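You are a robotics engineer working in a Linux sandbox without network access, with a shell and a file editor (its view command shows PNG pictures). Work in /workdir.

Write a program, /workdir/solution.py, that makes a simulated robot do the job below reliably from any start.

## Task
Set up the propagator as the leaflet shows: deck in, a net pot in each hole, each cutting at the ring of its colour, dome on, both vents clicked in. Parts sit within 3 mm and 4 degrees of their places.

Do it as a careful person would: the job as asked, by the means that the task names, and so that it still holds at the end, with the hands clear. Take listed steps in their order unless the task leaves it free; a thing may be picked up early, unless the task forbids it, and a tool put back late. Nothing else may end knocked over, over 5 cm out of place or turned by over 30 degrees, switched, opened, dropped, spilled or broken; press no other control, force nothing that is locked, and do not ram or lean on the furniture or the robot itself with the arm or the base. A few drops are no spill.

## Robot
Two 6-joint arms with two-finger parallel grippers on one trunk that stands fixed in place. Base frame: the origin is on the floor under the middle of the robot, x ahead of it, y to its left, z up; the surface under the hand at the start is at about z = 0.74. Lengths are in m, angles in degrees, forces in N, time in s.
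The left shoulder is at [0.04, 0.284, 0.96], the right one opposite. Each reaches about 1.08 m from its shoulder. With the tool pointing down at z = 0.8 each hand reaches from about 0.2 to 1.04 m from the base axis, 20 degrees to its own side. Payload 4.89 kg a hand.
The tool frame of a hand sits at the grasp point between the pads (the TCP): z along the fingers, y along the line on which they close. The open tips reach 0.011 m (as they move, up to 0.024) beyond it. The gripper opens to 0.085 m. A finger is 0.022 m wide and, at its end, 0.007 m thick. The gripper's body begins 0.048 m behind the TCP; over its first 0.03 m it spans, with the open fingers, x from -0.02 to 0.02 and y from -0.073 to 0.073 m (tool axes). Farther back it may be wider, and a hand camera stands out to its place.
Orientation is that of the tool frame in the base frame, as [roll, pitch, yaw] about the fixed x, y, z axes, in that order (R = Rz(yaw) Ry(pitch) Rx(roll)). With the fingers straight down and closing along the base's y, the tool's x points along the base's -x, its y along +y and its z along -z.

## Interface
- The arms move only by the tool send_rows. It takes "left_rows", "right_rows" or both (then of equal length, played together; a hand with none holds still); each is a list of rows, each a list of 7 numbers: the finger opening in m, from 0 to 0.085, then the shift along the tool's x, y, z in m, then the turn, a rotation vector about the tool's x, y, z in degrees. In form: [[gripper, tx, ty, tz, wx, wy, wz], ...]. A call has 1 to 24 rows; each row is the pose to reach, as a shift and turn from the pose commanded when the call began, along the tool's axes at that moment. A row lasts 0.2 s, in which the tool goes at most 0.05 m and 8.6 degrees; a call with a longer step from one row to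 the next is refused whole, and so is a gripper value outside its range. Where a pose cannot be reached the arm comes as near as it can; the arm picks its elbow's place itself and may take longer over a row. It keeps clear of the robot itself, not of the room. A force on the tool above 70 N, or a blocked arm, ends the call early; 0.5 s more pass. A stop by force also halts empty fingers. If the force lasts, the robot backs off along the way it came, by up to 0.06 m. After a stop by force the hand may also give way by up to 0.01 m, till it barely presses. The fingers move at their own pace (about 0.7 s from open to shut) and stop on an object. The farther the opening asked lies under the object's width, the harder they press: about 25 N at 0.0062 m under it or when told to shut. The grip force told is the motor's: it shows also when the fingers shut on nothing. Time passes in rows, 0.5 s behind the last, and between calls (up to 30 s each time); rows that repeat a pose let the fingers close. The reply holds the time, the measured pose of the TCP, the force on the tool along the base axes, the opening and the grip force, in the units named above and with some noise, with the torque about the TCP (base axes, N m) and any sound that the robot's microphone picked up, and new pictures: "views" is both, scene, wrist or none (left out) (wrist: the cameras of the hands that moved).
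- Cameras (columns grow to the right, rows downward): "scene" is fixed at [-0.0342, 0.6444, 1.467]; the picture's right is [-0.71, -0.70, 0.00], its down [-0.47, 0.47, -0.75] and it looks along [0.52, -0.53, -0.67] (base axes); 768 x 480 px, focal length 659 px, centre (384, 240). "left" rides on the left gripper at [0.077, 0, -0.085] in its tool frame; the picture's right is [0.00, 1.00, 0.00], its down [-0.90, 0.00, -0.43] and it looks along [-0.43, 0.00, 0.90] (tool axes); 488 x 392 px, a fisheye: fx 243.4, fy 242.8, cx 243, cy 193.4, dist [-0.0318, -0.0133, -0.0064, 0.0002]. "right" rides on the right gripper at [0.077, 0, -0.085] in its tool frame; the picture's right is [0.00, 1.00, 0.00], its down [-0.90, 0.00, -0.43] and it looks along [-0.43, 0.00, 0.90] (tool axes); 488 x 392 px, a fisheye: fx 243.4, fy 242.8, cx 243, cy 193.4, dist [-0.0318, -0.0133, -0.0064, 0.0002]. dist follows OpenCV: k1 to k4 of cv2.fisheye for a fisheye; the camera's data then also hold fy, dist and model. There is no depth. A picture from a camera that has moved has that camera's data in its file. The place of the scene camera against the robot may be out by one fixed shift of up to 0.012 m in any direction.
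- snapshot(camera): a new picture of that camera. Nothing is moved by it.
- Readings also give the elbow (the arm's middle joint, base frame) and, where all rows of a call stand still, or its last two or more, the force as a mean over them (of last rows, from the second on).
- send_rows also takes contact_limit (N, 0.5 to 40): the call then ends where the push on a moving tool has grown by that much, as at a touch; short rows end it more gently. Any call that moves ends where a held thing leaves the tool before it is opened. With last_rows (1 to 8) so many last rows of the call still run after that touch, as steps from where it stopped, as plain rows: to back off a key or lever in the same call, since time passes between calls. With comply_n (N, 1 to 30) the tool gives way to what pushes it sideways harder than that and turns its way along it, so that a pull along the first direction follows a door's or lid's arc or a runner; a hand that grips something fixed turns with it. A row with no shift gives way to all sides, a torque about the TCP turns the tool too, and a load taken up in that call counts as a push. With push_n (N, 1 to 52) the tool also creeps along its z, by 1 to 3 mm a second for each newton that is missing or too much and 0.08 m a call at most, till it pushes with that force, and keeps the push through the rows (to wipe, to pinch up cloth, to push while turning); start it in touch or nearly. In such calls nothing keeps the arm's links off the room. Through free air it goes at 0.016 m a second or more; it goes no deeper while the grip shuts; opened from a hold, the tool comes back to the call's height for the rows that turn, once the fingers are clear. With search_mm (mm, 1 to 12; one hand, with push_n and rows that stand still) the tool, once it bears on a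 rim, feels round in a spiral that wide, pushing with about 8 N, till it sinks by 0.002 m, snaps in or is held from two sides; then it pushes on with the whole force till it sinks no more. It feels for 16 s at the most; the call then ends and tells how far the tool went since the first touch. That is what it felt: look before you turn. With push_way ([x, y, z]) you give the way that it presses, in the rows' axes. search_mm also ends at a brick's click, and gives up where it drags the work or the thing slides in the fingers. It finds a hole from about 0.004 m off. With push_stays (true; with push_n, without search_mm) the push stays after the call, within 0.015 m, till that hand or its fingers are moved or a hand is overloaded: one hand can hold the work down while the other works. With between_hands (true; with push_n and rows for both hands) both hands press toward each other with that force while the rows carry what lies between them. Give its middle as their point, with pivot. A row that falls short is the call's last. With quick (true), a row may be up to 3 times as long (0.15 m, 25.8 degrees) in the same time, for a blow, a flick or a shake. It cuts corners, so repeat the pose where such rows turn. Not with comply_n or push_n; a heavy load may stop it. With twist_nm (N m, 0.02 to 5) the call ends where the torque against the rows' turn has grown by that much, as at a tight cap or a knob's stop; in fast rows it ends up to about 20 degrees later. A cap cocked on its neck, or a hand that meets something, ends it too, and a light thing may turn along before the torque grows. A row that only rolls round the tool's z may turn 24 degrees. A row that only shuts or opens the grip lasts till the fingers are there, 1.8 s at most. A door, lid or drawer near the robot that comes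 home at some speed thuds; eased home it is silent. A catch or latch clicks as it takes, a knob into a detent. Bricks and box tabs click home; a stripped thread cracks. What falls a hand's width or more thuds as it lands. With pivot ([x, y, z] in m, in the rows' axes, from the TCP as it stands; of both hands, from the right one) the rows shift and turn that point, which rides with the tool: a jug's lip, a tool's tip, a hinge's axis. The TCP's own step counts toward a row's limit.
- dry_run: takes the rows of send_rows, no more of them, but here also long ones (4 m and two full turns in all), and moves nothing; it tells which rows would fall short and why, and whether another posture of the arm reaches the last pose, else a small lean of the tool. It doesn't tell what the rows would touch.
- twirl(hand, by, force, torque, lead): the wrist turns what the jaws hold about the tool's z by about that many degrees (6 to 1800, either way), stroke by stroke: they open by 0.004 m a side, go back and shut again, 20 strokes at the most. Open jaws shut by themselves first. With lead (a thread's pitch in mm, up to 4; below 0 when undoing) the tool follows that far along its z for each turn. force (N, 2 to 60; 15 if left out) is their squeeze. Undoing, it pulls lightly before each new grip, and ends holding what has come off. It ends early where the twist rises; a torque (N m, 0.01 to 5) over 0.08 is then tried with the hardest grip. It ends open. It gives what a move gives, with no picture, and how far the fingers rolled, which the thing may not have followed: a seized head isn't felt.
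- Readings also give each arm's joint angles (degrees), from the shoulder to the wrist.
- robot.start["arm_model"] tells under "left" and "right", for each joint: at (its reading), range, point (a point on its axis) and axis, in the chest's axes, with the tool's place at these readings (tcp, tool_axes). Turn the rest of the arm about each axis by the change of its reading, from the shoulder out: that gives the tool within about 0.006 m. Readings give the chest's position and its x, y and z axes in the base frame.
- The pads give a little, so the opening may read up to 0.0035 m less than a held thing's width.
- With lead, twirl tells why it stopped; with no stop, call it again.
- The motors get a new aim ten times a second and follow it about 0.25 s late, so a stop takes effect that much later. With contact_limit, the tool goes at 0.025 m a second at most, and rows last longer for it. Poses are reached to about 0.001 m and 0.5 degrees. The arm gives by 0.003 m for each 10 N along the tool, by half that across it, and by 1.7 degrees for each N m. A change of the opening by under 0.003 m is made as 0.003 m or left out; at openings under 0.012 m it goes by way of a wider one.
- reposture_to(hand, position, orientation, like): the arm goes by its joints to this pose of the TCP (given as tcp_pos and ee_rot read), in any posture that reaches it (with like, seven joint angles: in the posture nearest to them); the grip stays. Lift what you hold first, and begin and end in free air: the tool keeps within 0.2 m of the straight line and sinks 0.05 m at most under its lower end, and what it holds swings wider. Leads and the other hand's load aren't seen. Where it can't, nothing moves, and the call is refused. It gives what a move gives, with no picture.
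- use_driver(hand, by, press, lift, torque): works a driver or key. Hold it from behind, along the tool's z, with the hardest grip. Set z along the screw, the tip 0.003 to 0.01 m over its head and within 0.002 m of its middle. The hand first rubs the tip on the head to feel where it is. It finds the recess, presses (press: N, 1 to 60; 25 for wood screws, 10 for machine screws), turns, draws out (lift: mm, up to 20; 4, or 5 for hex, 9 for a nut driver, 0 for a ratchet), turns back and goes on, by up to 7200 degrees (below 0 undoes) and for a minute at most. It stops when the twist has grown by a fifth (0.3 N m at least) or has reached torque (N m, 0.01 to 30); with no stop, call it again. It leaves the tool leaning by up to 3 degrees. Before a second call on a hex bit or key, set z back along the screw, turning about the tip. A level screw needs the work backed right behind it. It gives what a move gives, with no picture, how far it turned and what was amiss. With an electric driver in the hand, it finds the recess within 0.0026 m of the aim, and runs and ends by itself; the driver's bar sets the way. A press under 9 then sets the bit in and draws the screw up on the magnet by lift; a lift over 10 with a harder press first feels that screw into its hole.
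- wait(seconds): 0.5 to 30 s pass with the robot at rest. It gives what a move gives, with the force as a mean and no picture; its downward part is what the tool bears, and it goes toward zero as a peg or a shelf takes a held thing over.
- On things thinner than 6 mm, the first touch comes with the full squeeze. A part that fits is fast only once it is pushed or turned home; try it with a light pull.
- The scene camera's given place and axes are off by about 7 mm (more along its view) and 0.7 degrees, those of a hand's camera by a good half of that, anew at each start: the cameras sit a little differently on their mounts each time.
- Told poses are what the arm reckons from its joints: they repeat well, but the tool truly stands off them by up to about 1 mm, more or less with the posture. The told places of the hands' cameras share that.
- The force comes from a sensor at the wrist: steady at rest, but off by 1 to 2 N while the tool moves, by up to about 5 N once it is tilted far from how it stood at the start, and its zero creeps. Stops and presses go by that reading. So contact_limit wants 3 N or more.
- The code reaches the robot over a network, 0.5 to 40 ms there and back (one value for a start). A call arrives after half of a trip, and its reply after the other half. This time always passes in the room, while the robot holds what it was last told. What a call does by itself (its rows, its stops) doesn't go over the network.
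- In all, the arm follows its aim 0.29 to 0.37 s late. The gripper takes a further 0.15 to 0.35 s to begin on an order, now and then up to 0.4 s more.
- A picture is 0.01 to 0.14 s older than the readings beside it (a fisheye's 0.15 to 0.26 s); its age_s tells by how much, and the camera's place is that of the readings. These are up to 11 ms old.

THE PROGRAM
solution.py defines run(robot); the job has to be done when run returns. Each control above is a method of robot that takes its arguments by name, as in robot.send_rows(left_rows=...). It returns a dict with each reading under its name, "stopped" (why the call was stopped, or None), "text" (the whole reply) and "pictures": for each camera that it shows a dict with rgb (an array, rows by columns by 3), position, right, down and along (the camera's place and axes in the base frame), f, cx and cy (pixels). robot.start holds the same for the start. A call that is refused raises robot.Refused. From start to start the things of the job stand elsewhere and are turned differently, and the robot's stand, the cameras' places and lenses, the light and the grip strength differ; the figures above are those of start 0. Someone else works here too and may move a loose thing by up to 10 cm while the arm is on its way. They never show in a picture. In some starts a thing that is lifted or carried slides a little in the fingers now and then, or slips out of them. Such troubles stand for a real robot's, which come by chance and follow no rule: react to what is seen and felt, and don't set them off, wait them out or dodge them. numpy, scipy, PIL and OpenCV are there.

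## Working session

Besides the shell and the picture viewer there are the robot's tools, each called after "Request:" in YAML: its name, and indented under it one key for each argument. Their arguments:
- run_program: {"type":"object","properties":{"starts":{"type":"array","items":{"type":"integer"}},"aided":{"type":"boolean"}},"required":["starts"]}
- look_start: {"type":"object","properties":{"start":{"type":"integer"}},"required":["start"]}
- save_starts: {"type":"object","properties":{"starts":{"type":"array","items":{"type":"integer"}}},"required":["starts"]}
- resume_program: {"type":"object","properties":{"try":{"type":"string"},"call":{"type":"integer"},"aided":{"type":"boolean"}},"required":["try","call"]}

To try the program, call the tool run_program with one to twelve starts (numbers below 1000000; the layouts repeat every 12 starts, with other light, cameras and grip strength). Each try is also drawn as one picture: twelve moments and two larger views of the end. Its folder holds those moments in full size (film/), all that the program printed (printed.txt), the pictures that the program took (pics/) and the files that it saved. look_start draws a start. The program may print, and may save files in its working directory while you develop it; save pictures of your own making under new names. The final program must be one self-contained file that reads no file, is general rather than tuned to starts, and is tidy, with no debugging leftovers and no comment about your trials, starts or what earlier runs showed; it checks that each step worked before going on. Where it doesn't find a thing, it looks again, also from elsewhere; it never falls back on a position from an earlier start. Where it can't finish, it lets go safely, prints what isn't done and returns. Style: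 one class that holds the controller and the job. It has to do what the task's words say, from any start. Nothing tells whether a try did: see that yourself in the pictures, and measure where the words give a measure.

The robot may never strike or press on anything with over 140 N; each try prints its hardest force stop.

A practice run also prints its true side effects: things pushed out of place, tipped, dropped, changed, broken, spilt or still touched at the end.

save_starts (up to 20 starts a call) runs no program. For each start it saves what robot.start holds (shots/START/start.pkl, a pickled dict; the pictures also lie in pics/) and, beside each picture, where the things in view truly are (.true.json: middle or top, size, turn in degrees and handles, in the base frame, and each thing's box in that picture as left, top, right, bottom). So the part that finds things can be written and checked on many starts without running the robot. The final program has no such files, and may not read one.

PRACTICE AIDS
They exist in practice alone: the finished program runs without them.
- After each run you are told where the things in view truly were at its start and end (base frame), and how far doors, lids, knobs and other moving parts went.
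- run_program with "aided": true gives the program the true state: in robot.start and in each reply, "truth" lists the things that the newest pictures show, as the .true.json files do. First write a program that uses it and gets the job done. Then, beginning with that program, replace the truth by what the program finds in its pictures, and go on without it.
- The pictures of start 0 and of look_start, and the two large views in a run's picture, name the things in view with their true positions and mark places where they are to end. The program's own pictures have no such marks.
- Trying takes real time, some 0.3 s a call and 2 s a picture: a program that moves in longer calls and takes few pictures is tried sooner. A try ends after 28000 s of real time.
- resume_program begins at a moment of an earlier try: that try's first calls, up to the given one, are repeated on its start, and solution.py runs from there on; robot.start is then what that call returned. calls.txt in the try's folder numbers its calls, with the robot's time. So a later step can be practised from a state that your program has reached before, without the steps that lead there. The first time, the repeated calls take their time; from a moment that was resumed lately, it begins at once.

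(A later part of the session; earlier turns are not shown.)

```bash
cd /workdir/dev; ls; wc -l p1_geom.py p2a_parts.py p2b_sight.py p3_job.py harness.py sabotage.py ../solution.py; cat sabotage.py; cat build.sh
```

```text
build.sh
c1.py
c2.py
calls.py
data.py
e.py
e1.py
e2.py
e3.py
e4.py
e5.py
e6.py
ed.py
g1.py
harness.py
holdstat.py
job.py
leaf.py
lm.py
mont.py
moved.py
off.py
off0.pkl
off0b.pkl
p1_geom.py
p2a_parts.py
p2b_sight.py
p3_arm.py
p3_job.py
p3_job_v1.py
p3_job_v2.py
resume.py
sabotage.py
t1.py
t10.py
t11.py
t12.py
t2.py
t3.py
t4.py
t5.py
t6.py
t7.py
t8.py
t9.py
u1.py
u2.py
u3.py
u4.py
u5.py
u6.py
u7.py
u8.py
v1.py
v2.py
v3.py
v4.py
v5.py
v6.py
v7.py
v8.py
v9.py
vis.py
w1.py
w2.py
w3.py
w4.py
xlib.py
    75 p1_geom.py
   175 p2a_parts.py
   268 p2b_sight.py
   827 p3_job.py
    77 harness.py
    22 sabotage.py
  1444 ../solution.py
  2888 total

def PRESET(c):
    rng = np.random.default_rng(int(abs(c.robot.start['left_tcp_pos'][0] * 1e4 + c.robot.start['right_tcp_pos'][1] * 1e7)))
    plan = {'deck': 0 if rng.random() < .5 else -1, 'pot': int(rng.integers(1, 6)), 'cutting': int(rng.integers(0, 6)),
            'dome': 0 if rng.random() < .5 else -1, 'vent': int(rng.integers(0, 2)) if rng.random() < .7 else -1}
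    _say('PLAN', plan); count = Counter(); send = c.send; st = dict(armed=False)
    def arm(name):
        fn = getattr(c, name)
        def w(*a):
            k = c.held.kind; st['armed'] = count[k] == plan[k]; count[k] += 1
            return fn(*a)
        setattr(c, name, w)
    arm('insert'); arm('lower_into_base')
    def s(rows, **o):
        rows = np.array(rows, float)
        if st['armed'] and c.held and np.hypot(rows[-1, 1], rows[-1, 2]) > .06:
            st['armed'] = False; k = max(int(len(rows) * rng.uniform(.25, 1.1)) - 2, 0)
            rows[min(k, len(rows) - 1):, 0] = c.width() + .02; send(rows[:k + 3], **o); c.robot.wait(seconds=1)
            _say('[%d] DROPPED %s at' % (c.robot.n, c.held.kind), np.round(c.pose()[0], 3))
            return 'the held thing left the tool (practice)'
        return send(rows, **o)
    c.send = s
#!/bin/bash
cd /workdir/dev
if [ "$1" = final ]; then cat p1_geom.py p2a_parts.py p2b_sight.py p3_job.py > ../solution.py
else cat p1_geom.py p2a_parts.py p2b_sight.py p3_job.py harness.py $1 > ../solution.py; fi
python -m py_compile ../solution.py && wc -l ../solution.py
```

```bash
cd /workdir/dev; sed -n 1,470p p3_job.py
```

```text
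# ---------------------------------------------------------------- the robot

OPEN = 0.085
TRIES = 10                                 # for each step
SURE = 0.7                                 # a part that is seen less plainly than this gets a closer look
FLAT = 1.7                                 # a big part that leans more than this rests on something
BEAM = (0.19, 0.83)                        # the hands keep out of the robot's own beam: ahead of it or above it
SIDES = {"left": 1, "right": -1}
OTHER = {"left": "right", "right": "left"}


class Trouble(Exception):
    """A step went wrong; it may be tried again."""


class Propagator:
    """The controller and the job."""

    def __init__(self, robot):
        self.robot, self.reading = robot, robot.start
        self.hand = None                   # the working hand; the other one waits aside
        self.opening = {hand: OPEN for hand in SIDES}
        self.offset, self.tint = {}, {}    # of each camera
        self.board = 0.745                 # the height of the board, until it is measured
        self.centre = np.array([0.6, 0.0])  # of the work: where the base was first seen
        self.big = {}                      # base, deck and dome
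        self.assembled = {"base"}          # those of them that are in their places
        self.loose = []                    # small parts that are not in their places
        self.seated = {}                   # the others by kind and hole, in the frame of deck or dome
        self.surveys = {}                  # the views of each side, while they are up to date
        self.searches = []                 # where else to look for a part that is missing
        self.held = None                   # the part in the hand, in the tool's frame
        self.taken = None                  # that part where it is to be put back
        self.homes = {}                    # where deck and dome last stood on the board
        self.dropped = None                # which of them has fallen and not been found again
        self.blocked = []                  # tool poses at which a grasp has failed
        self.heard = ""                    # the sounds since this was last cleared
        self.checked = False               # whether the finished work has been looked over

    # ------------------------------------------------------------ moving

    def pose(self):
        return (np.array(self.reading[self.hand + "_tcp_pos"], float),
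                Rotation.from_euler("xyz", self.reading[self.hand + "_ee_rot"], degrees=True).as_matrix())

    def width(self):
        return self.reading[self.hand + "_gripper_width"]

    def links(self, model, joints):
        """Points on the joints' axes, those axes, and the tool's pose, at these joint angles."""
        R, shift = np.eye(3), np.array(self.reading["chest position"], float)
        points, axes = [], []
        for angle, zero, point, axis in zip(joints, model["at"], model["point"], model["axis"]):
            points.append(R @ point + shift)
            axes.append(R @ axis)
            R = R @ about(np.radians(angle - zero) * np.array(axis))
            shift = points[-1] - R @ point
        return np.array(points), np.array(axes), R @ model["tcp"] + shift, R @ np.array(model["tool_axes"]).T

    def reaches(self, p, R, hand=None):
        """Whether the arm gets to a tool pose inside its joints' ranges, with its wrist above the parts."""
        model = self.robot.start["arm_model"][hand or self.hand]
        joints, (low, high) = np.array(model["at"], float), np.array(model["range"], float).T
        yaw, tilt, roll = angles(R @ DOWN)
        for share in (0.25, 0.5, 0.75) + (1.0,) * 12:
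            points, axes, at, facing = self.links(model, joints)
            goal = turn(yaw * share, tilt * share, roll) @ DOWN
            error = np.r_[p - at, 0.3 * cv2.Rodrigues(goal @ facing.T)[0].ravel()]
            if share == 1.0 and np.linalg.norm(error) < 0.001:
                inside = (low == high) | ((joints > low + 22) & (joints < high - 3))
                return inside.all() and 35 < joints[5] < 145 and points[3:6, 2].min() > self.board + 0.19
            J = np.hstack([np.cross(axes, at - points), 0.3 * axes]).T
            step = np.degrees(J.T @ np.linalg.solve(J @ J.T + 1e-4 * np.eye(6), error))
            joints += step * min(1.0, 45 / (np.abs(step).max() + 1e-9))
        return False

    def send(self, rows, **options):
        self.reading = self.robot.send_rows(**{self.hand + "_rows": np.asarray(rows, float).tolist()}, **options)
        self.heard += str(self.reading.get("heard") or "")
        return self.reading["stopped"]

    def move(self, p, R=None, step=0.04, **options):
        """Goes straight to a pose, never turning the wrist through its end; tells why it stopped, if it did."""
        R = self.pose()[1] if R is None else R
        while True:
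            here, facing = self.pose()
            first, last = angles(facing @ DOWN), angles(R @ DOWN)
            count = int(max(np.linalg.norm(p - here) / step, np.linalg.norm(last - first) / 7.5)) + 1
            shares = np.arange(1, count + 1) / count
            turns = [facing.T @ turn(*(first + (last - first) * share)) @ DOWN for share in shares]
            rows = np.c_[np.full(count, self.opening[self.hand]), np.outer(shares, (p - here) @ facing),
                         Rotation.from_matrix(turns).as_rotvec(degrees=True)]
            if count <= 24:
                return self.send(rows, **options)
            stopped = self.send(rows[:20], **options)
            if stopped or np.linalg.norm(self.pose()[0] - here - (p - here) * shares[19]) > 0.02:
                return stopped or "a pose is out of reach"

    def go(self, p, R=None, **options):
        """A move that has to arrive."""
        stopped = self.move(p, R, **options)
        if not stopped and np.linalg.norm(self.pose()[0] - p) > 0.004:  # it began against a load
            stopped = self.move(p, R, **options)
        if stopped or np.linalg.norm(self.pose()[0] - p) > 0.008:
            raise Trouble(stopped or "a pose is out of reach")

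    def lower(self, p, R, slack=0.002):
        """Comes down to a pose, slowly at the end; tells whether it got there before it touched anything."""
        if self.pose()[0][2] < p[2] + 0.025 or not self.move(p + 0.016 * UP, R, contact_limit=4):
            self.move(p, R, step=0.002, contact_limit=4)
        return self.pose()[0][2] < p[2] + slack

    def grip(self, opening):
        self.opening[self.hand] = opening
        self.send([[opening, 0, 0, 0, 0, 0, 0]])

    def things(self, but=None):
        """Every part whose place is known."""
        seated = [outer(part, self.big[HOLDERS[kind]].p, self.big[HOLDERS[kind]].R)
                  for (kind, _), part in self.seated.items() if kind != "pot" and HOLDERS[kind] in self.big]
        return [part for part in [*self.big.values(), *self.loose, *seated] if part is not but]

    def headroom(self, p, R):
        """The height of the TCP at which the hand and its load pass over everything on the way to a pose."""
        here, facing = self.pose()
        body = hand_corners(self.opening[self.hand]).reshape(-1, 3)
        body = np.vstack([body, skin(self.held)]) if self.held else body
        first, last = angles(facing @ DOWN), angles(R @ DOWN)
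        body = np.vstack([body @ (turn(*(first + (last - first) * share)) @ DOWN).T for share in (0, 0.5, 1)])
        points, way = np.vstack([skin(*self.things()), np.r_[here[:2], self.board]]), (p - here)[:2]
        share = np.clip((points - here)[:, :2] @ way / (way @ way + 1e-9), 0, 1)
        beside = np.linalg.norm((points - here)[:, :2] - np.outer(share, way), axis=1)
        order = np.argsort(beside)
        tops = np.interp(np.hypot(body[:, 0], body[:, 1]) + 0.025, beside[order], np.maximum.accumulate(points[order, 2]))
        least = 0.23 if self.dropped else 0.125 if not self.held else 0.065 if self.hand in self.surveys else 0.11
        return float((np.maximum(tops, self.board + least) - body[:, 2]).max() + 0.015)

    def travel(self, p, R):
        """Goes up and across to above a pose, or to it if it is high enough."""
        (here, facing), height = self.pose(), self.headroom(p, R)
        if here[2] < height - 0.004:
            self.go(np.r_[here[:2], height], facing)
        self.go(np.r_[p[:2], max(p[2], height)], R)

    def park(self):
        self.opening[self.hand] = OPEN
        self.travel(np.array([0.45, 0.5 * SIDES[self.hand], self.board + 0.33]), tool(0))

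    def use(self, hand):
        """Makes a hand the working one; calibrates its camera the first time."""
        if hand != self.hand:
            self.hand = OTHER[hand]
            self.park()
            self.hand = hand
        if hand not in self.offset:
            self.calibrate()

    def use_for(self, p):
        """Takes a hand that reaches a place: the one of that side, unless the working one is near enough."""
        hands = [self.hand, OTHER[self.hand]][::-1 if (p[1] - self.centre[1]) * SIDES[self.hand] < -0.13 else 1]
        self.use(next((hand for hand in hands if self.reaches(p + 0.03 * UP, tool(0), hand)), hands[0]))

    # ------------------------------------------------------------ looking

    def picture(self, load=False):
        """A view from where the hand is, once it is at rest. It leaves out the fingers and, unless wanted, their load."""
        self.send([[self.opening[self.hand], 0, 0, 0, 0, 0, 0]], views="wrist")
        view, (p, R) = new_view(self.reading["pictures"][self.hand]), self.pose()
        mount(view, self.offset.get(self.hand, np.zeros(6)))
        for box in hand_corners(self.width())[:16]:
            hide(view, box @ R.T + p)
        if self.hand not in self.tint:
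            self.tint[self.hand] = board_tint(view, patch(*np.array(
                [(0.42, -0.4, 0), (0.66, -0.4, 0), (0.66, 0.4, 0), (0.42, 0.4, 0)]) + self.board * UP, count=50))
        balance(view, self.tint[self.hand])
        if self.held and not load:
            self.hide_load(view)
        return view

    def hide_load(self, view):
        part = outer(self.held, *self.pose())
        hide(view, placed(part, SHAPES["dome"].pieces[0][1]) if part.kind == "dome" else skin(part), 2)

    def look(self, target, distance, yaw=0.0, tilt=15.0):
        """A view of a point, in a list; the list is empty where the arm can't get to take one."""
        start, R0 = self.robot.start, Rotation.from_euler("xyz", self.robot.start[self.hand + "_ee_rot"], degrees=True)
        camera = start["pictures"][self.hand]
        aim = R0.inv().apply(np.array(camera["position"]) + distance * np.array(camera["along"])
                             - start[self.hand + "_tcp_pos"])
        for share in (1.0, 0.7, 0.4, 0.0):
            R = tool(yaw * share, tilt * share)
            if self.reaches(target - R @ aim, R):
                self.opening[self.hand] = self.opening[self.hand] if self.held else OPEN
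                self.travel(target - R @ aim, R)
                return [self.picture()]
        return []

    def overview(self, x=0.56, y=0.15):
        return self.look(np.array([x, y * SIDES[self.hand], self.board]), 0.43, 0, 15)

    def spot(self, views, kind, near=None, askew=False):
        """The best place of a big part in these views: on the board, in the base or, if wanted, askew; or None."""
        area = ((0.25, -0.7), (0.9, 0.7)) if near is None else (near[:2] - 0.2, near[:2] + 0.2)
        guesses = [altered(guess, sunk=0.012 if kind == "dome" and rise else -1) for rise in {0.0, SEATS[kind]}
                   for guess in search(views, kind, area, self.board + rise, 0.5)[:3]]
        if kind == "base":                 # a deck in it hides its green floor
            guesses += [altered(guess, kind=kind, p=guess.p - SEATS["deck"] * UP)
                        for guess in search(views, "deck", area, self.board + SEATS["deck"], 0.5)[:1]]
        if kind == "dome":                 # the base is as green as the handle, but lower
            guesses = [guess for guess in guesses if guess.p[2] > self.board or apart(guess.p, self.big["base"].p) > 0.1]
        if kind in self.big:
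            guesses.append(self.big[kind])
        fits = [fit(views, guess, (0.02, 0.02, 0.01 if len(views) > 1 else 0.003), (1, 1, 10) if kind == "base" else (4, 4, 10),
                    reaches=(12, 10, 7, 5, 3, 2, 2)) for guess in guesses]
        if askew and all(part.share < 0.65 for part in fits):
            fits += leaning(views, kind, area, self.board)
        return max((part for part in fits if part.share > 0.3), key=lambda part: part.share, default=None)

    def locate(self, kind):
        """Measures a big part from two sides, where it was last seen or wherever it now is."""
        found, askew = self.big.get(kind), kind != "base"
        for place in (None, (0.56, 0.15), (0.5, 0.38), (0.66, -0.05), (0.42, 0.1), (0.56, -0.25)):
            if place:
                views = self.overview(*place)
                found = self.spot(views, kind, None, askew) if views else None
            for _ in range(2):
                if found:
                    if not self.held:
                        self.use_for(found.p)
                    target = placed(found, SHAPES[kind].middle * UP)
                    distance = 0.2 if kind == "dome" else 0.25
                    views = self.look(target, distance, 0, 10) + self.look(target, distance, -80 * SIDES[self.hand], 15)
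                    found = self.spot(views, kind, target, askew) if len(views) > 1 else None
                    if found and found.share > 0.5 and apart(placed(found, SHAPES[kind].middle * UP), target) < 0.04:
                        self.dropped = None if kind == self.dropped else self.dropped
                        return self.note(self.levelled(views, found))
        raise Trouble(f"the {kind} is not to be seen")

    def levelled(self, views, part):
        """A big part that stands about flat on the board or in the base, measured anew as standing just so."""
        for rise in (0.0, SEATS[part.kind]):
            if lean(part.R) < FLAT and abs(part.p[2] - self.board - rise) < 0.004:
                yaw, swing = angles(part.R)[0], 2.0
                if rise and abs(off := wrap(yaw - angles(self.big["base"].R)[0], 180)) < 2.5:
                    yaw, swing = yaw - off, 0.25
                part = altered(part, p=np.r_[part.p[:2], self.board + rise], R=turn(yaw))
                return fit(views, part, (0.003, 0.003, 0.0001), (0.02, 0.02, swing), reaches=(4, 3, 2, 2))
        return part

    def note(self, part):
        """Keeps a big part's new place. What is assembled with it has moved with it."""
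        old = self.big.get(part.kind)
        if part.kind != "deck" and old and old.R[:, 0] @ part.R[:, 0] < 0:
            part.R = part.R @ turn(180)
        if part.kind in self.assembled and old and apart(old.p, part.p) > 0.005 and abs(old.p[2] - part.p[2]) < 0.004:
            self.big.update({kind: outer(inner(self.big[kind], old.p, old.R), part.p, part.R) for kind in self.assembled})
        self.big[part.kind] = part
        return part

    def in_base(self, kind, leeway=1.0):
        """Whether the deck or the dome was last seen in its place."""
        part = inner(self.big[kind], self.big["base"].p, self.big["base"].R)
        off = apart(part.p, [0, 0]) / 0.006, (part.p[2] - SEATS[kind]) / 0.004, wrap(angles(part.R)[0], 180) / 4, lean(part.R) / FLAT
        return np.abs(off).max() < leeway

    def calibrate(self):
        """Finds how the camera sits on the hand, and the board's height, from the deck's rings seen from five sides."""
        for place in ((0.56, 0.15), (0.5, 0.35), (0.64, 0.0), (0.45, -0.1)):
            views = self.overview(*place)
            deck = self.spot(views, "deck") if views else None
            if deck:
                side, offset = SIDES[self.hand], np.zeros(6)
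                views = [view for yaw, tilt, distance in ((80, 25, 0.26), (40, -15, 0.28), (0, 15, 0.3), (-40, 30, 0.26),
                                                          (-100, 0, 0.26))
                         for view in self.look(deck.p, distance, yaw * side, tilt)]
                deck = fit(views, deck, 0.02, (2, 2, 10), reaches=(9, 8, 6, 4, 3, 2, 2), offset=offset) if views else deck
                if len(views) > 3 and deck.share > 0.7:
                    if not self.offset:
                        self.board = deck.p[2] - SEATS["deck"] * (deck.p[2] > self.board + SEATS["deck"] / 2)
                    self.offset[self.hand] = offset
                    return self.note(deck)
        raise Trouble("the deck is not to be seen")

    def survey(self, hand, wide=False):
        """Finds the loose parts on the bench, on one hand's side."""
        self.use(hand)
        side = SIDES[hand]
        stops = [(-0.15, 0.0), (0.0, 0.13), (-0.15, 0.17), (-0.15, 0.33), (0.0, 0.32), (-0.08, 0.47)]
        if wide:
            stops = [(0.03, 0.0), (-0.2, -0.04), (-0.08, 0.1), (-0.24, 0.14), (0.06, 0.22), (-0.1, 0.27), (-0.24, 0.34),
                     (0.04, 0.45), (-0.16, 0.5), (-0.05, 0.6)]
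        views = [view for x, y in stops
                 for view in self.look(np.r_[self.centre + [x, side * y], self.board], 0.3, 0, 12 if x < -0.1 else 22)]
        low, high = sorted(self.centre[1] + side * np.array([-0.2, 0.75]))
        found = []
        for kind in sorted({kind for kind, index in PLACES if (kind, index) not in self.seated}):
            for guess in search(views, kind, ((0.22, low), (self.centre[0] + 0.25, high)), self.board, 0.42):
                part = None if self.covers("base", guess.p) else identify(views, guess)
                if part and self.on_bench(part, views) and self.is_new(part, found):
                    found.append(part)
        seen_anew = [part for part in self.loose if not wide and 0 < side * (part.p[1] - self.centre[1]) + 0.03]
        self.loose = found + [part for part in self.loose if all(part is not other for other in seen_anew)
                              and self.is_new(part, found)]
        self.surveys[hand] = views
        if "dome" not in self.assembled:
            dome = self.spot(views, "dome")
            if dome and dome.share > 0.5 and apart(dome.p, self.big.get("dome", self.big["base"]).p) > 0.01:
                self.big["dome"] = dome

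    def covers(self, kind, p):
        """Whether a place is within a big part's footprint."""
        return (np.abs((p - self.big[kind].p) @ self.big[kind].R)[:2] < [0.1, 0.07]).all()

    def on_bench(self, part, views):
        """Whether a part that was seen rests on the board or the table. One that stands is set straight."""
        if not -BOARD - 0.007 < skin(part)[:, 2].min() - self.board < 0.008:
            return False
        if lean(part.R) < 10:
            x, y, _ = placed(part, SHAPES[part.kind].middle * UP)
            on_board = part.p[2] > self.board - 0.55 * BOARD or shown(views, "board", circle(0.035, self.board, x, y)).mean() > 0.65
            part.p, part.R = np.array([x, y, self.board - BOARD * (not on_board)]), turn(angles(part.R)[0])
        return True

    def is_new(self, part, others):
        """Whether a part that was seen is none of the others, and none that is seated."""
        middle = SHAPES[part.kind].middle * UP
        known = [(other, 0.022) for other in others] + [(self.seat(kind, index), 0.01) for kind, index in self.seated]
        return all(other.kind != part.kind or np.linalg.norm(placed(other, middle) - placed(part, middle)) > least
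                   for other, least in known)

    def look_round(self, kind):
        """Views of the deck or the dome from three sides."""
        target = placed(self.locate(kind), TOPS[kind] * UP)
        return [view for yaw, tilt in ((-80, 15), (0, 20), (70, 15))
                for view in self.look(target, 0.26, yaw * SIDES[self.hand], tilt)]

    def review(self):
        """Looks into the deck's holes and notes what sits in them; gives the views."""
        views, deck = self.look_round("deck"), self.big["deck"]
        for index, (colour, _) in enumerate(HOLES):
            pot, cutting = self.seat("pot", index), self.seated.pop(("cutting", index), None)
            planted = self.sits("cutting", index, views)
            if planted or self.sits("pot", index, views):
                self.seated["pot", index] = inner(pot, deck.p, deck.R)
            else:
                self.seated.pop(("pot", index), None)
            if planted:
                part = spin_leaves(views, self.seat("cutting", index))
                if cutting or part.colour == colour:
                    self.seated["cutting", index] = cutting or inner(part, deck.p, deck.R)
                elif self.is_new(part, self.loose):
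                    self.loose.append(altered(part, score=1.0))
        return views

    def search_top(self, holder, kind):
        """Finds parts of a kind that have fallen on the deck or the dome."""
        self.use_for(self.big[holder].p)
        views, middle = self.review() if holder == "deck" else self.look_round(holder), self.big[holder].p
        level = middle[2] + TOPS[holder]
        for guess in search(views, kind, (middle[:2] - 0.12, middle[:2] + 0.12), level, 0.42):
            part = identify(views, guess) if self.covers(holder, guess.p) else None
            if part and placed(part, SHAPES[kind].middle * UP)[2] > level - 0.003 and self.is_new(part, self.loose):
                self.loose.append(altered(part, score=1.0))

    def seat(self, kind, index):
        """A small part as it is to sit in a hole of the deck or the dome."""
        hole = VENT_HOLES[index] if kind == "vent" else HOLES[index][1]
        return Record(kind=kind, p=placed(self.big[HOLDERS[kind]], hole - SUNK[kind] * UP), R=np.eye(3), sunk=SUNK[kind] - 0.003)

    def follow(self, kind, view):
        """Brings a big part's place up to date from one more view; tells whether it is still about there."""
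        part = fit([view], self.big[kind], (0.004, 0.004, 0.0003), (0.05, 0.05, 0.3 if kind == "dome" else 3))
        if part.share < 0.45 or apart(part.p, self.big[kind].p) > 0.008:
            return False
        self.note(part)
        return True

    def sits(self, kind, index, views, least=0.5):
        """Whether a small part is seen to sit in its hole."""
        seat = self.seat(kind, index)
        part = fit(views, seat, (0.002, 0.002, 0.0005 if len(views) < 2 else 0.003), 1.5, reaches=(4, 3, 2, 2))
        if kind == "pot":                  # an empty hole is as dark as a pot, but not out to the flange's edge
            flange, ring = (brightness(views, placed(part, circle(radius, 0.038))) for radius in (0.0205, 0.025))
            part.share *= flange < 0.75 * ring
        return part.share > least and np.linalg.norm(placed(part, seat.sunk * UP) - placed(seat, seat.sunk * UP)) < 0.0035

    # ------------------------------------------------------------ planning

    def room(self, p, R, openings, points):
        """The least gap round the hand at a pose, up to 12 mm; far below zero if it is in the bench or the robot."""
        corners = hand_corners(openings[0])[4:].reshape(-1, 3) @ R.T + p
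        floor = np.where(corners[:, 0] < BEAM[0], BEAM[1], self.board + 0.008)
        behind = corners[np.abs(corners[:, 1] - self.centre[1]) < 0.25] - [self.centre[0] + 0.13, 0, self.board]
        in_leaflet = lean(R @ DOWN) > 10 and (behind[:, 0] > 0.4 * behind[:, 2]).any()
        if (corners[:, 2] < floor).any() or in_leaflet:
            return -1.0
        local = (points - p) @ R
        local = local[(np.abs(local[:, :2]) < [0.115, 0.09]).all(1) & (local[:, 2] < 0.04)]
        spoilt = any(apart(p, q) < 0.015 and np.trace(R.T @ Q) > 2.85 for q, Q in self.blocked)
        return min([0.012] + [gap(local, hand_bars(opening)) for opening in openings]) - 0.01 * spoilt

    def grasp(self, part, R):
        """The tool pose that takes a part with these tool axes, with the tips above what the part rests on."""
        grip = GRIPS[part.kind]
        touch = placed(part, grip.z * UP)
        spare = touch[2] - skin(part)[:, 2].min() - 0.003 - 0.011 * abs(R[2, 0])
        return touch - R[:, 2] * (tips(grip.width) - min(grip.depth, spare / abs(R[2, 2]))), R

    def grasps(self, part, least=-0.012):
        """The tool axes with which a part can be taken, leaving at least that much room; the best come first."""
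        grip, spin, tipped = GRIPS[part.kind], angles(part.R)[0], lean(part.R)
        points = skin(*self.things(but=part))
        if part.kind in SEATS:
            ways = [(part.R @ turn(half, off) @ DOWN, abs(off) * 2e-4) for half in (0, 180)
                    for off in ((0,) if tipped < 10 else (0, -20, 20))]
        elif tipped < 10 and part.kind == "cutting":                   # the knuckles have to pass the leaves
            ways = [(tool(spin + half + off), abs(off - 5) * 2e-4) for half in (0, 180) for off in range(-23, 34, 7)]
        elif tipped < 10:
            ways = [(tool(yaw), 0.0) for yaw in range(-100, 101, 10)]
        else:
            heading, best = np.degrees(np.arctan2(part.R[1, 2], part.R[0, 2])), min(tipped, 45)
            ways = [(tool(heading + half + off, -tilt if half else tilt), (best - tilt) * 1e-4 + off * 3e-4) for half in (0, 180)
                    for tilt in np.linspace(0, best, 7) for off in ((0,) if tipped < 150 else (0, 45, 90, 135))]
            points = np.vstack([points, skin(part)]) if part.kind == "cutting" else points
            points = points[np.linalg.norm(points - placed(part, 0.021 * UP), axis=1) > 0.03]
        rated = []
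        for R, cost in ways:
            p = self.grasp(part, R)[0]
            room = self.room(p, R, (grip.wide, grip.width), points)
            if room > least and self.reaches(p, R):
                rated.append((3 * min(room, 0.004) + room / 3 - cost - max(abs(angles(R @ DOWN)[0]) - 60, 0) * 4e-5, R))
        return [R for _, R in sorted(rated, key=lambda way: -way[0])]

    def holding(self, held, place, yaw, tipped=0.0):
        """The tool pose that brings a held round part to a place, upright or tipped by so much."""
        axis = DOWN @ held.R[:, 2]
        own = np.degrees(np.arctan2(axis[0], axis[2]))
        R = tool(yaw, min(wrap(tipped - own), wrap(-tipped - own), key=abs))
        return place - R @ held.p, R

    def free_places(self):
        """Bare places on the board on the working hand's side, the roomiest first."""
        grid = np.array([[*self.centre + [x, y * SIDES[self.hand]], self.board]
                         for x in np.arange(-0.18, 0.05, 0.025) for y in np.arange(0.1, 0.38, 0.025)])
        disc = stack((0.008, 0), (0.018, 0), (0.028, 0), (0.038, 0))
        bare = shown(self.surveys[self.hand], "board", grid[:, None] + disc, 2).mean(1)
        room = np.linalg.norm(grid[:, None, :2] - skin(*self.things())[::3, :2], axis=2).min(1)
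        merit = np.minimum(room, 0.12) - 0.5 * (1 - bare)
        return [grid[index] for index in np.argsort(-merit)[:14] if room[index] > 0.04]

    def way_down(self, held, places, tipped):
        """A tool pose that sets a held part down at one of these places, tipped by so much; or None."""
        points, rated, openings = skin(*self.things()), [], (GRIPS[held.kind].wide,)
        for rank, place in enumerate(places):
            for yaw in range(-120, 121, 30):
                p, R = self.holding(held, place, yaw, tipped)
                part = outer(held, p, R)
                p = p + place - np.r_[placed(part, SHAPES[held.kind].middle * UP)[:2], skin(part)[:, 2].min()]
                room = self.room(p, R, openings, points) if lean(R @ DOWN) < 62 else -1
                if tipped > 45:            # it has to be taken again, from its top
                    again = tool(np.degrees(np.arctan2(part.R[1, 2], part.R[0, 2])), 35)
                    room = min(room, self.room(*self.grasp(outer(held, p, R), again), openings, points))
                rated.append((room - 1e-4 * rank - 1e-5 * abs(yaw) + 0.003 * part.R[0, 2], room, p, R))
        return next(((p, R) for _, room, p, R in sorted(rated, key=lambda way: -way[0])
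                     if room > 0.005 and self.reaches(p, R) and self.reaches(p + 0.12 * UP, R)), None)

    def way_in(self, kind, index):
        """The yaw at which the held part goes into its hole, leaving room for the cuttings still to come.
```

```bash
cd /workdir/dev; sed -n 470,830p p3_job.py
```

```text
        """The yaw at which the held part goes into its hole, leaving room for the cuttings still to come.

        A vent goes in with the camera over the dome's handle.
        """
        openings, points, yaws = (GRIPS[kind].width + 0.008,), skin(*self.things()), range(-100, 101, 10)
        later = [other for other in range(len(HOLES)) if kind == "cutting" and other != index and (kind, other) not in self.seated]
        plain = inner(self.seat(kind, index), *self.grasp(self.seat(kind, index), DOWN))
        poses = [[self.holding(plain, self.seat(kind, other).p, yaw) for yaw in yaws] for other in later]
        rooms = [[self.room(*pose, openings, points) for pose in hole] for hole in poses]
        rated = []
        for yaw in yaws:
            p, R = self.holding(self.held, self.seat(kind, index).p, yaw)
            if self.reaches(p, R):
                room, leaves = self.room(p, R, openings, points), skin(outer(self.held, p, R))
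                left = [max(min(before, gap((leaves - q) @ Q, hand_bars(openings[0]))) for before, (q, Q) in zip(*hole))
                        for hole in zip(rooms, poses)]
                sees = 0.05 * min(R[:2, 0] @ (self.big["dome"].p - p)[:2], 0.05) if kind == "vent" else 0
                rated.append((min([room, *left]) + 0.3 * room + sees - 1e-5 * abs(yaw), yaw))
        if not rated:
            raise Trouble(f"the hole for the {kind} is out of reach")
        return max(rated)[1]

    # ------------------------------------------------------------ handling

    def pick(self, part, R):
        """Looks at a part once more from just above, takes it with these tool axes and lifts it."""
        grip, big = GRIPS[part.kind], part.kind in SEATS
        p, R = self.grasp(part, R)
        self.travel(p, R)
        self.opening[self.hand] = grip.wide
        above = skin(part)[:, 2].max() + 0.012 + tips(grip.wide)
        self.go(np.r_[p[:2], min(above, self.pose()[0][2])], R, contact_limit=4)
        seen = fit([self.picture()], part, (0.002, 0.002, 0.0005), (0.1, 0.1, 2) if lean(part.R) < 10 else (2, 2, 3))
        if seen.share < (0.4 if big else 0.5) or apart(seen.p, part.p) > 0.006:
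            raise Trouble(f"the {part.kind} is not where it was")
        p, R = self.grasp(seen, seen.R @ part.R.T @ R if big else R)
        self.go(np.r_[p[:2], self.pose()[0][2]], R)
        if not self.lower(p, R):
            self.blocked.append((p, R))
            raise Trouble(f"the hand is stopped above the {part.kind}")
        self.grip(max(grip.width - 0.009, 0.0))
        if not -0.0045 < self.width() - grip.width < 0.003:
            self.blocked.append((p, R))
            raise Trouble(f"the fingers did not close on the {part.kind}")
        if big and seen.p[2] < self.board + 0.006:
            self.homes[part.kind] = seen
        self.held, self.taken = altered(inner(seen, *self.pose()), sunk=-1), self.homes.get(part.kind, seen)
        touch = placed(self.held, grip.z * UP) * [1, 0, 1]             # the fingers have centred it
        if big:                                                        # and squared it to their pads
            spin, pitch, _ = angles(DOWN @ self.held.R)
            self.held.R = DOWN @ turn(180 * round(spin / 180), pitch)
        self.held.p = touch - self.held.R @ (grip.z * UP)
        self.loose = [other for other in self.loose if other is not part]
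        self.big.pop(part.kind, None)
        self.go(self.pose()[0] + 0.03 * UP, step=0.008)

    def check_hold(self):
        """Measures how the part now sits in the fingers; gives the view, with that part hidden."""
        view, (p, R), kind = self.picture(load=True), self.pose(), self.held.kind
        before = outer(self.held, p, R)
        measure = partial(fit, [view], before, (0.002, 0.0007, 0.004), axes=R, reaches=(9, 7, 5, 3, 2, 2))
        part = measure((0.05, 4, 0.2))
        if kind in HOLDERS:                # a small part has slid or tipped only where that is plain to see
            still = altered(before, share=fit([view], before, 0.0005, 0.05, reaches=(3, 2, 2)).share)
            part = max((still, 0.0), (measure(0.05), 0.17), (part, 0.22), key=lambda pair: pair[0].share - pair[1])[0]
        if abs(self.width() - GRIPS[kind].width) > 0.005 or part.share < 0.25:
            raise Trouble(f"the {kind} is not in the hand as it was")
        self.held = inner(part, p, R)
        self.hide_load(view)
        return view

    def release(self):
        """Opens a little and rises straight off the part."""
        part, p = outer(self.held, *self.pose()), self.pose()[0]
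        self.held = None
        self.grip(GRIPS[part.kind].width + (0.02 if part.kind in ("deck", "dome") else 0.009))
        self.go(p + UP * (skin(part)[:, 2].max() + 0.015 - p[2] + tips(0)), step=0.012)
        return part

    def set_down(self, p, R):
        self.travel(p, R)
        if not self.lower(p - 0.001 * UP, R, slack=0.005):
            raise Trouble(f"the {self.held.kind} is stopped above the board")
        return self.release()

    def right(self, part):
        """Stands a fallen part up on a free place. Where that takes two moves, the first lays it down there."""
        places, roomy, tight = self.free_places(), self.grasps(part, 0.001), self.grasps(part)
        R = next((R for ways, tipped in ((roomy, 0), (roomy, 82), (tight, 0), (tight, 82)) for R in ways[:6]
                  if self.way_down(inner(part, *self.grasp(part, R)), places, tipped)), None)
        if R is None:
            raise Trouble(f"the fallen {part.kind} can't be taken")
        self.pick(part, R)
        self.travel(*self.pose())
        self.check_hold()
        down = next(filter(None, (self.way_down(self.held, places, tipped) for tipped in (0, 7, 82))), None)
        if not down:
            raise Trouble(f"there is no room to set the {part.kind} down")
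        self.inspect(self.set_down(*down))

    def inspect(self, part):
        """Takes a closer look at where a small part may be on the bench, and keeps what is found there."""
        self.use_for(part.p)
        target = placed(part, SHAPES[part.kind].middle * UP)
        views = [view for x, y in ((-0.08, 0), (0.03, 0.08), (0.03, -0.08)) for view in self.look(target + [x, y, 0], 0.25, 0, 20)]
        self.loose = [other for other in self.loose if other is not part]
        for guess in search(views, part.kind, (target[:2] - 0.06, target[:2] + 0.06), self.board, 0.42) if views else []:
            found = identify(views, guess)
            if found and found.score > 0.56 and self.on_bench(found, views) and self.is_new(found, self.loose):
                self.loose.append(altered(found, score=1.0))
                return

    def wanted(self, kind, colour):
        """How many holes still want such a part."""
        return sum(place[0] == kind and name == colour and place not in self.seated for place, name in PLACES.items())

    def at_hand(self, kind, colour):
        """The loose parts of a kind. Once all green cuttings are seen, the yellower ones are the lime ones."""
        parts = [part for part in self.loose if part.kind == kind and part.score > SURE]
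        greens = [part for part in parts if kind == "cutting" and part.colour != "purple"]
        limes = self.wanted("cutting", "lime")
        if len(greens) == limes + self.wanted("cutting", "marbled"):
            for rank, part in enumerate(sorted(greens, key=lambda part: -part.yellow)):
                part.colour = "lime" if rank < limes else "marbled"
        return [part for part in parts if part.colour == colour]

    def find(self, kind, colour):
        """The loose part to take next. Where one is missing, it is looked for more closely and in more places."""
        for hand in sorted(SIDES, key=lambda hand: hand != self.hand):
            if hand not in self.surveys:
                self.survey(hand)
        if "dome" not in self.big:         # the hand has to keep clear of it
            self.locate("dome")
        while len(self.at_hand(kind, colour)) < self.wanted(kind, colour):
            doubtful = [part for part in self.loose if part.kind == kind and part.score <= SURE]
            if doubtful:
                self.inspect(max(doubtful, key=lambda part: part.score))
            elif not self.searches:
                break
            elif (place := self.searches.pop(0)) in SIDES:
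                self.survey(place, wide=True)
            elif place in self.big and (place == "dome" or "dome" not in self.assembled):
                self.search_top(place, kind)
        parts, base = self.at_hand(kind, colour), self.big["base"]
        return min(parts, key=lambda part: (not self.covers("base", part.p), lean(part.R) > 20, apart(part.p, base.p)),
                   default=None)

    def put_back(self):
        """Sets down what is in the hand: where it was taken, else on a free place, else on what stops it."""
        R = self.taken.R @ self.held.R.T
        ways = [(self.taken.p - R @ self.held.p, R)]
        if self.held.kind in HOLDERS and self.hand in self.surveys:
            ways += filter(None, [self.way_down(self.held, self.free_places(), 0.0)])
        for p, R in ways:
            self.travel(p, R)
            if self.lower(p - 0.001 * UP, R, slack=0.005):
                break
        return self.release()

    def recover(self):
        """After trouble: empties the hand, lifts it, and forgets what may have changed."""
        if self.held and abs(self.width() - GRIPS[self.held.kind].width) < 0.005:
            part = self.put_back()
        else:
            part = self.held and altered(self.taken, p=np.r_[self.pose()[0][:2], self.board])
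            self.dropped = part.kind if part and part.kind in SEATS else self.dropped
            self.held = None
            self.grip(min(self.width() + 0.006, OPEN))
        if part and part.kind in SEATS:
            self.big[part.kind] = part
        self.surveys, self.searches = {}, ["deck", "dome", *SIDES]
        self.travel(*self.pose())

    # ------------------------------------------------------------ the job

    def begin(self):
        self.use("right")
        self.centre = self.locate("base").p[:2]

    def put_in_base(self, kind):
        """The deck, with its lime rings to the left, or the dome. One that has fallen on something is only put back."""
        part = self.locate(kind)
        if self.hand not in self.surveys:
            self.survey(self.hand)
        raised = part.p[2] > self.board + 0.006
        if raised and not self.in_base(kind, 2.5) and kind in self.homes:
            self.take_towards(part, [self.homes[kind]])
            self.big[kind] = self.put_back()
            return
        if kind == "dome" and not raised and self.review() and len(self.seated) < 2 * len(HOLES):
            raise Trouble("the deck is not planted yet")
        if kind == "deck" or not raised:   # the dome hides the base
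            self.locate("base")
        if not self.in_base(kind):
            base = self.big["base"]
            R = base.R @ turn(180 * (base.R[1, 0] < 0))
            goals = [altered(base, R=R @ turn(half)) for half in ((0,) if kind == "deck" else (0, 180))]
            self.lower_into_base(base.R.T @ self.take_towards(self.big[kind], goals).R)
            self.locate(kind)
        if not self.in_base(kind):
            raise Trouble(f"the {kind} does not sit in the base")
        self.assembled.add(kind)

    def take_towards(self, part, goals):
        """Picks up the deck or the dome so that the wrist can bring it to one of some poses; gives that one."""
        self.use_for(part.p)
        ways = [(R, goal.R @ part.R.T @ R, goal) for R in self.grasps(part)[:4] for goal in goals]
        ways = [way for way in ways if self.reaches(way[2].p + 0.15 * UP, way[1])]
        if not ways:
            raise Trouble(f"the {part.kind} can't be taken")
        R, _, goal = min(ways, key=lambda way: sum(abs(angles(R @ DOWN)[0]) for R in way[:2]) + 9 * lean(way[1] @ DOWN))
        self.pick(part, R)
        return goal

    def lower_into_base(self, facing):
        """Carries the held deck or dome over the base, facing so in the base's frame, and lets it down.

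        Where it bears on the rim, it is lifted and tried a little farther from there: an end
        that bears tips it in the fingers, and a side that bears shows in the torque.
        """
        kind, nudge, away = self.held.kind, np.zeros(3), None

        def goal():
            R = self.big["base"].R @ facing @ self.held.R.T
            return self.big["base"].p + nudge + (SEATS[kind] - 0.001) * UP - R @ self.held.p, R

        for _ in range(5):
            p, R = goal()
            self.travel(p + 0.035 * R[:, 0] * (kind == "dome"), R)     # its clear edge shows against the board
            view = self.check_hold()
            if kind == "dome" and not (self.follow("base", view) or self.follow("deck", view)):
                raise Trouble("the base is not where it was")
            if away is not None:
                tipped = outer(self.held, *self.pose()).R
                nudge += 0.0014 * (unit(tipped[:, 2] * [1, 1, 0]) if lean(tipped) > 1.5 else away)
            p, R = goal()
            self.go(np.r_[p[:2], self.pose()[0][2]], R)
            if self.lower(p, R, slack=0.0037):
                if kind == "deck" and not self.follow("base", self.check_hold()):
                    raise Trouble("the base is not where it was")
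                self.big[kind] = altered(self.release(), sunk=0.012 if kind == "dome" else -1)
                return
            here, torque = self.pose()[0], np.array(self.reading[self.hand + "_torque"])
            if here[2] > p[2] + 0.02:
                break
            self.move(here - 0.0015 * UP, R)
            away = unit(np.cross(self.reading[self.hand + "_torque"] - torque, UP))
        raise Trouble(f"the {kind} does not go into the base")

    def fill(self, kind, index):
        """Puts a pot or a cutting into a hole of the deck, or clicks a vent into the dome. One that lies is only stood up."""
        part = self.find(kind, PLACES[kind, index])
        if (kind, index) in self.seated:   # it has fallen into its place
            return
        if not part:
            raise Trouble(f"no loose {kind} is to be seen")
        self.use_for(part.p)
        if lean(part.R) > 20:
            return self.right(part)
        ways = self.grasps(part)
        if not ways:
            raise Trouble(f"the {kind} can't be taken")
        self.pick(part, ways[0])
        self.insert(kind, index)

    def insert(self, kind, index):
        holder = HOLDERS[kind]
        for _ in range(2):
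            yaw = self.way_in(kind, index)
            self.travel(*self.holding(self.held, self.seat(kind, index).p, yaw))
            if self.follow(holder, self.check_hold()):
                break
            self.locate(holder)
        seat = self.seat(kind, index)
        p, R = self.holding(self.held, seat.p, yaw)
        surface = seat.p[2] + SUNK[kind] + 0.003 * (kind == "cutting")
        lowest = surface + 0.001 + tips(GRIPS[kind].width) * abs(R[2, 2]) + 0.011 * abs(R[2, 0])
        if kind == "vent" and lowest > p[2] + 0.001:
            raise Trouble("the vent is held too deep to be pushed home")
        p[2] = max(p[2], lowest)
        self.travel(p, R)
        if kind == "vent":
            self.click(p, R)
        elif not self.lower(p, R, slack=0.004):
            raise Trouble(f"the {kind} does not go into its hole")
        part = altered(self.release(), p=seat.p)
        if kind != "vent":
            view = self.picture()
            if not (self.follow(holder, view) and self.sits(kind, index, [view])):
                if not self.sits(kind, index, self.look_round(holder)):
                    raise Trouble(f"the {kind} does not sit in its hole")
        self.seated[kind, index] = inner(part, self.big[holder].p, self.big[holder].R)

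    def click(self, p, R):
        """Brings the held vent into its hole and pushes until it is heard to click."""
        self.heard = ""
        if not self.lower(p + 0.001 * UP, R, slack=0.003):
            self.send([[self.opening[self.hand], 0, 0, 0, 0, 0, 0]] * 2, push_n=16, search_mm=5)
        forces = [16, 22, 28]
        while "snap" not in self.heard and "click" not in self.heard:
            if not forces:
                raise Trouble("the vent does not click")
            self.move(self.pose()[0] - 0.012 * UP, R, step=0.001, contact_limit=forces.pop(0))

    def check(self):
        """Looks the finished work over."""
        views = self.look_round("dome")
        if not self.in_base("dome"):
            self.assembled.remove("dome")
            raise Trouble("the dome has left its seat")
        for index in range(len(VENT_HOLES)):
            if not self.sits("vent", index, views, 0.3):
                del self.seated["vent", index]
                raise Trouble("a vent has left its hole")
        self.checked = True

    def to_do(self):
        """The steps that are not done yet, by name, in the leaflet's order."""
        steps = [("the first look", "base" in self.big, self.begin),
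                 ("the deck", "deck" in self.assembled, partial(self.put_in_base, "deck"))]
        steps += [(f"the {kind} for {colour} ring {index % 2 + 1}", (kind, index) in self.seated, partial(self.fill, kind, index))
                  for kind in ("pot", "cutting") for index, (colour, _) in enumerate(HOLES)]
        steps += [("the dome", "dome" in self.assembled, partial(self.put_in_base, "dome"))]
        steps += [(f"vent {index + 1}", ("vent", index) in self.seated, partial(self.fill, "vent", index))
                  for index in range(len(VENT_HOLES))]
        steps += [("the last look", self.checked, self.check)]
        return {name: step for name, done, step in steps if not done}

    def attempt(self, name, step):
        try:
            step()
            return True
        except (Trouble, self.robot.Refused) as trouble:
            print(f"{name}: {trouble}")
            return False

    def run(self):
        tries, self.searches = Counter(), ["deck", "dome", *SIDES]
        while self.to_do() and max(tries.values(), default=0) < TRIES:
            name, step = next(iter(self.to_do().items()))
            tries[name] += 1
            if not self.attempt(name, step):
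                while not self.attempt("backing off", self.recover) and tries[name] < TRIES:
                    tries[name] += 1
        if self.held:
            self.attempt("letting go", self.let_go)
        self.attempt("clearing the hand", self.park)
        print("Not done: " + ", ".join(self.to_do()) if self.to_do() else "The propagator is set up.")

    def let_go(self):
        """The last resort: lowers what is held until it rests on something, and opens."""
        p, R = self.pose()
        self.move(np.r_[p[:2], self.board], R, contact_limit=4)
        self.release()


def run(robot):
    Propagator(robot).run()
```

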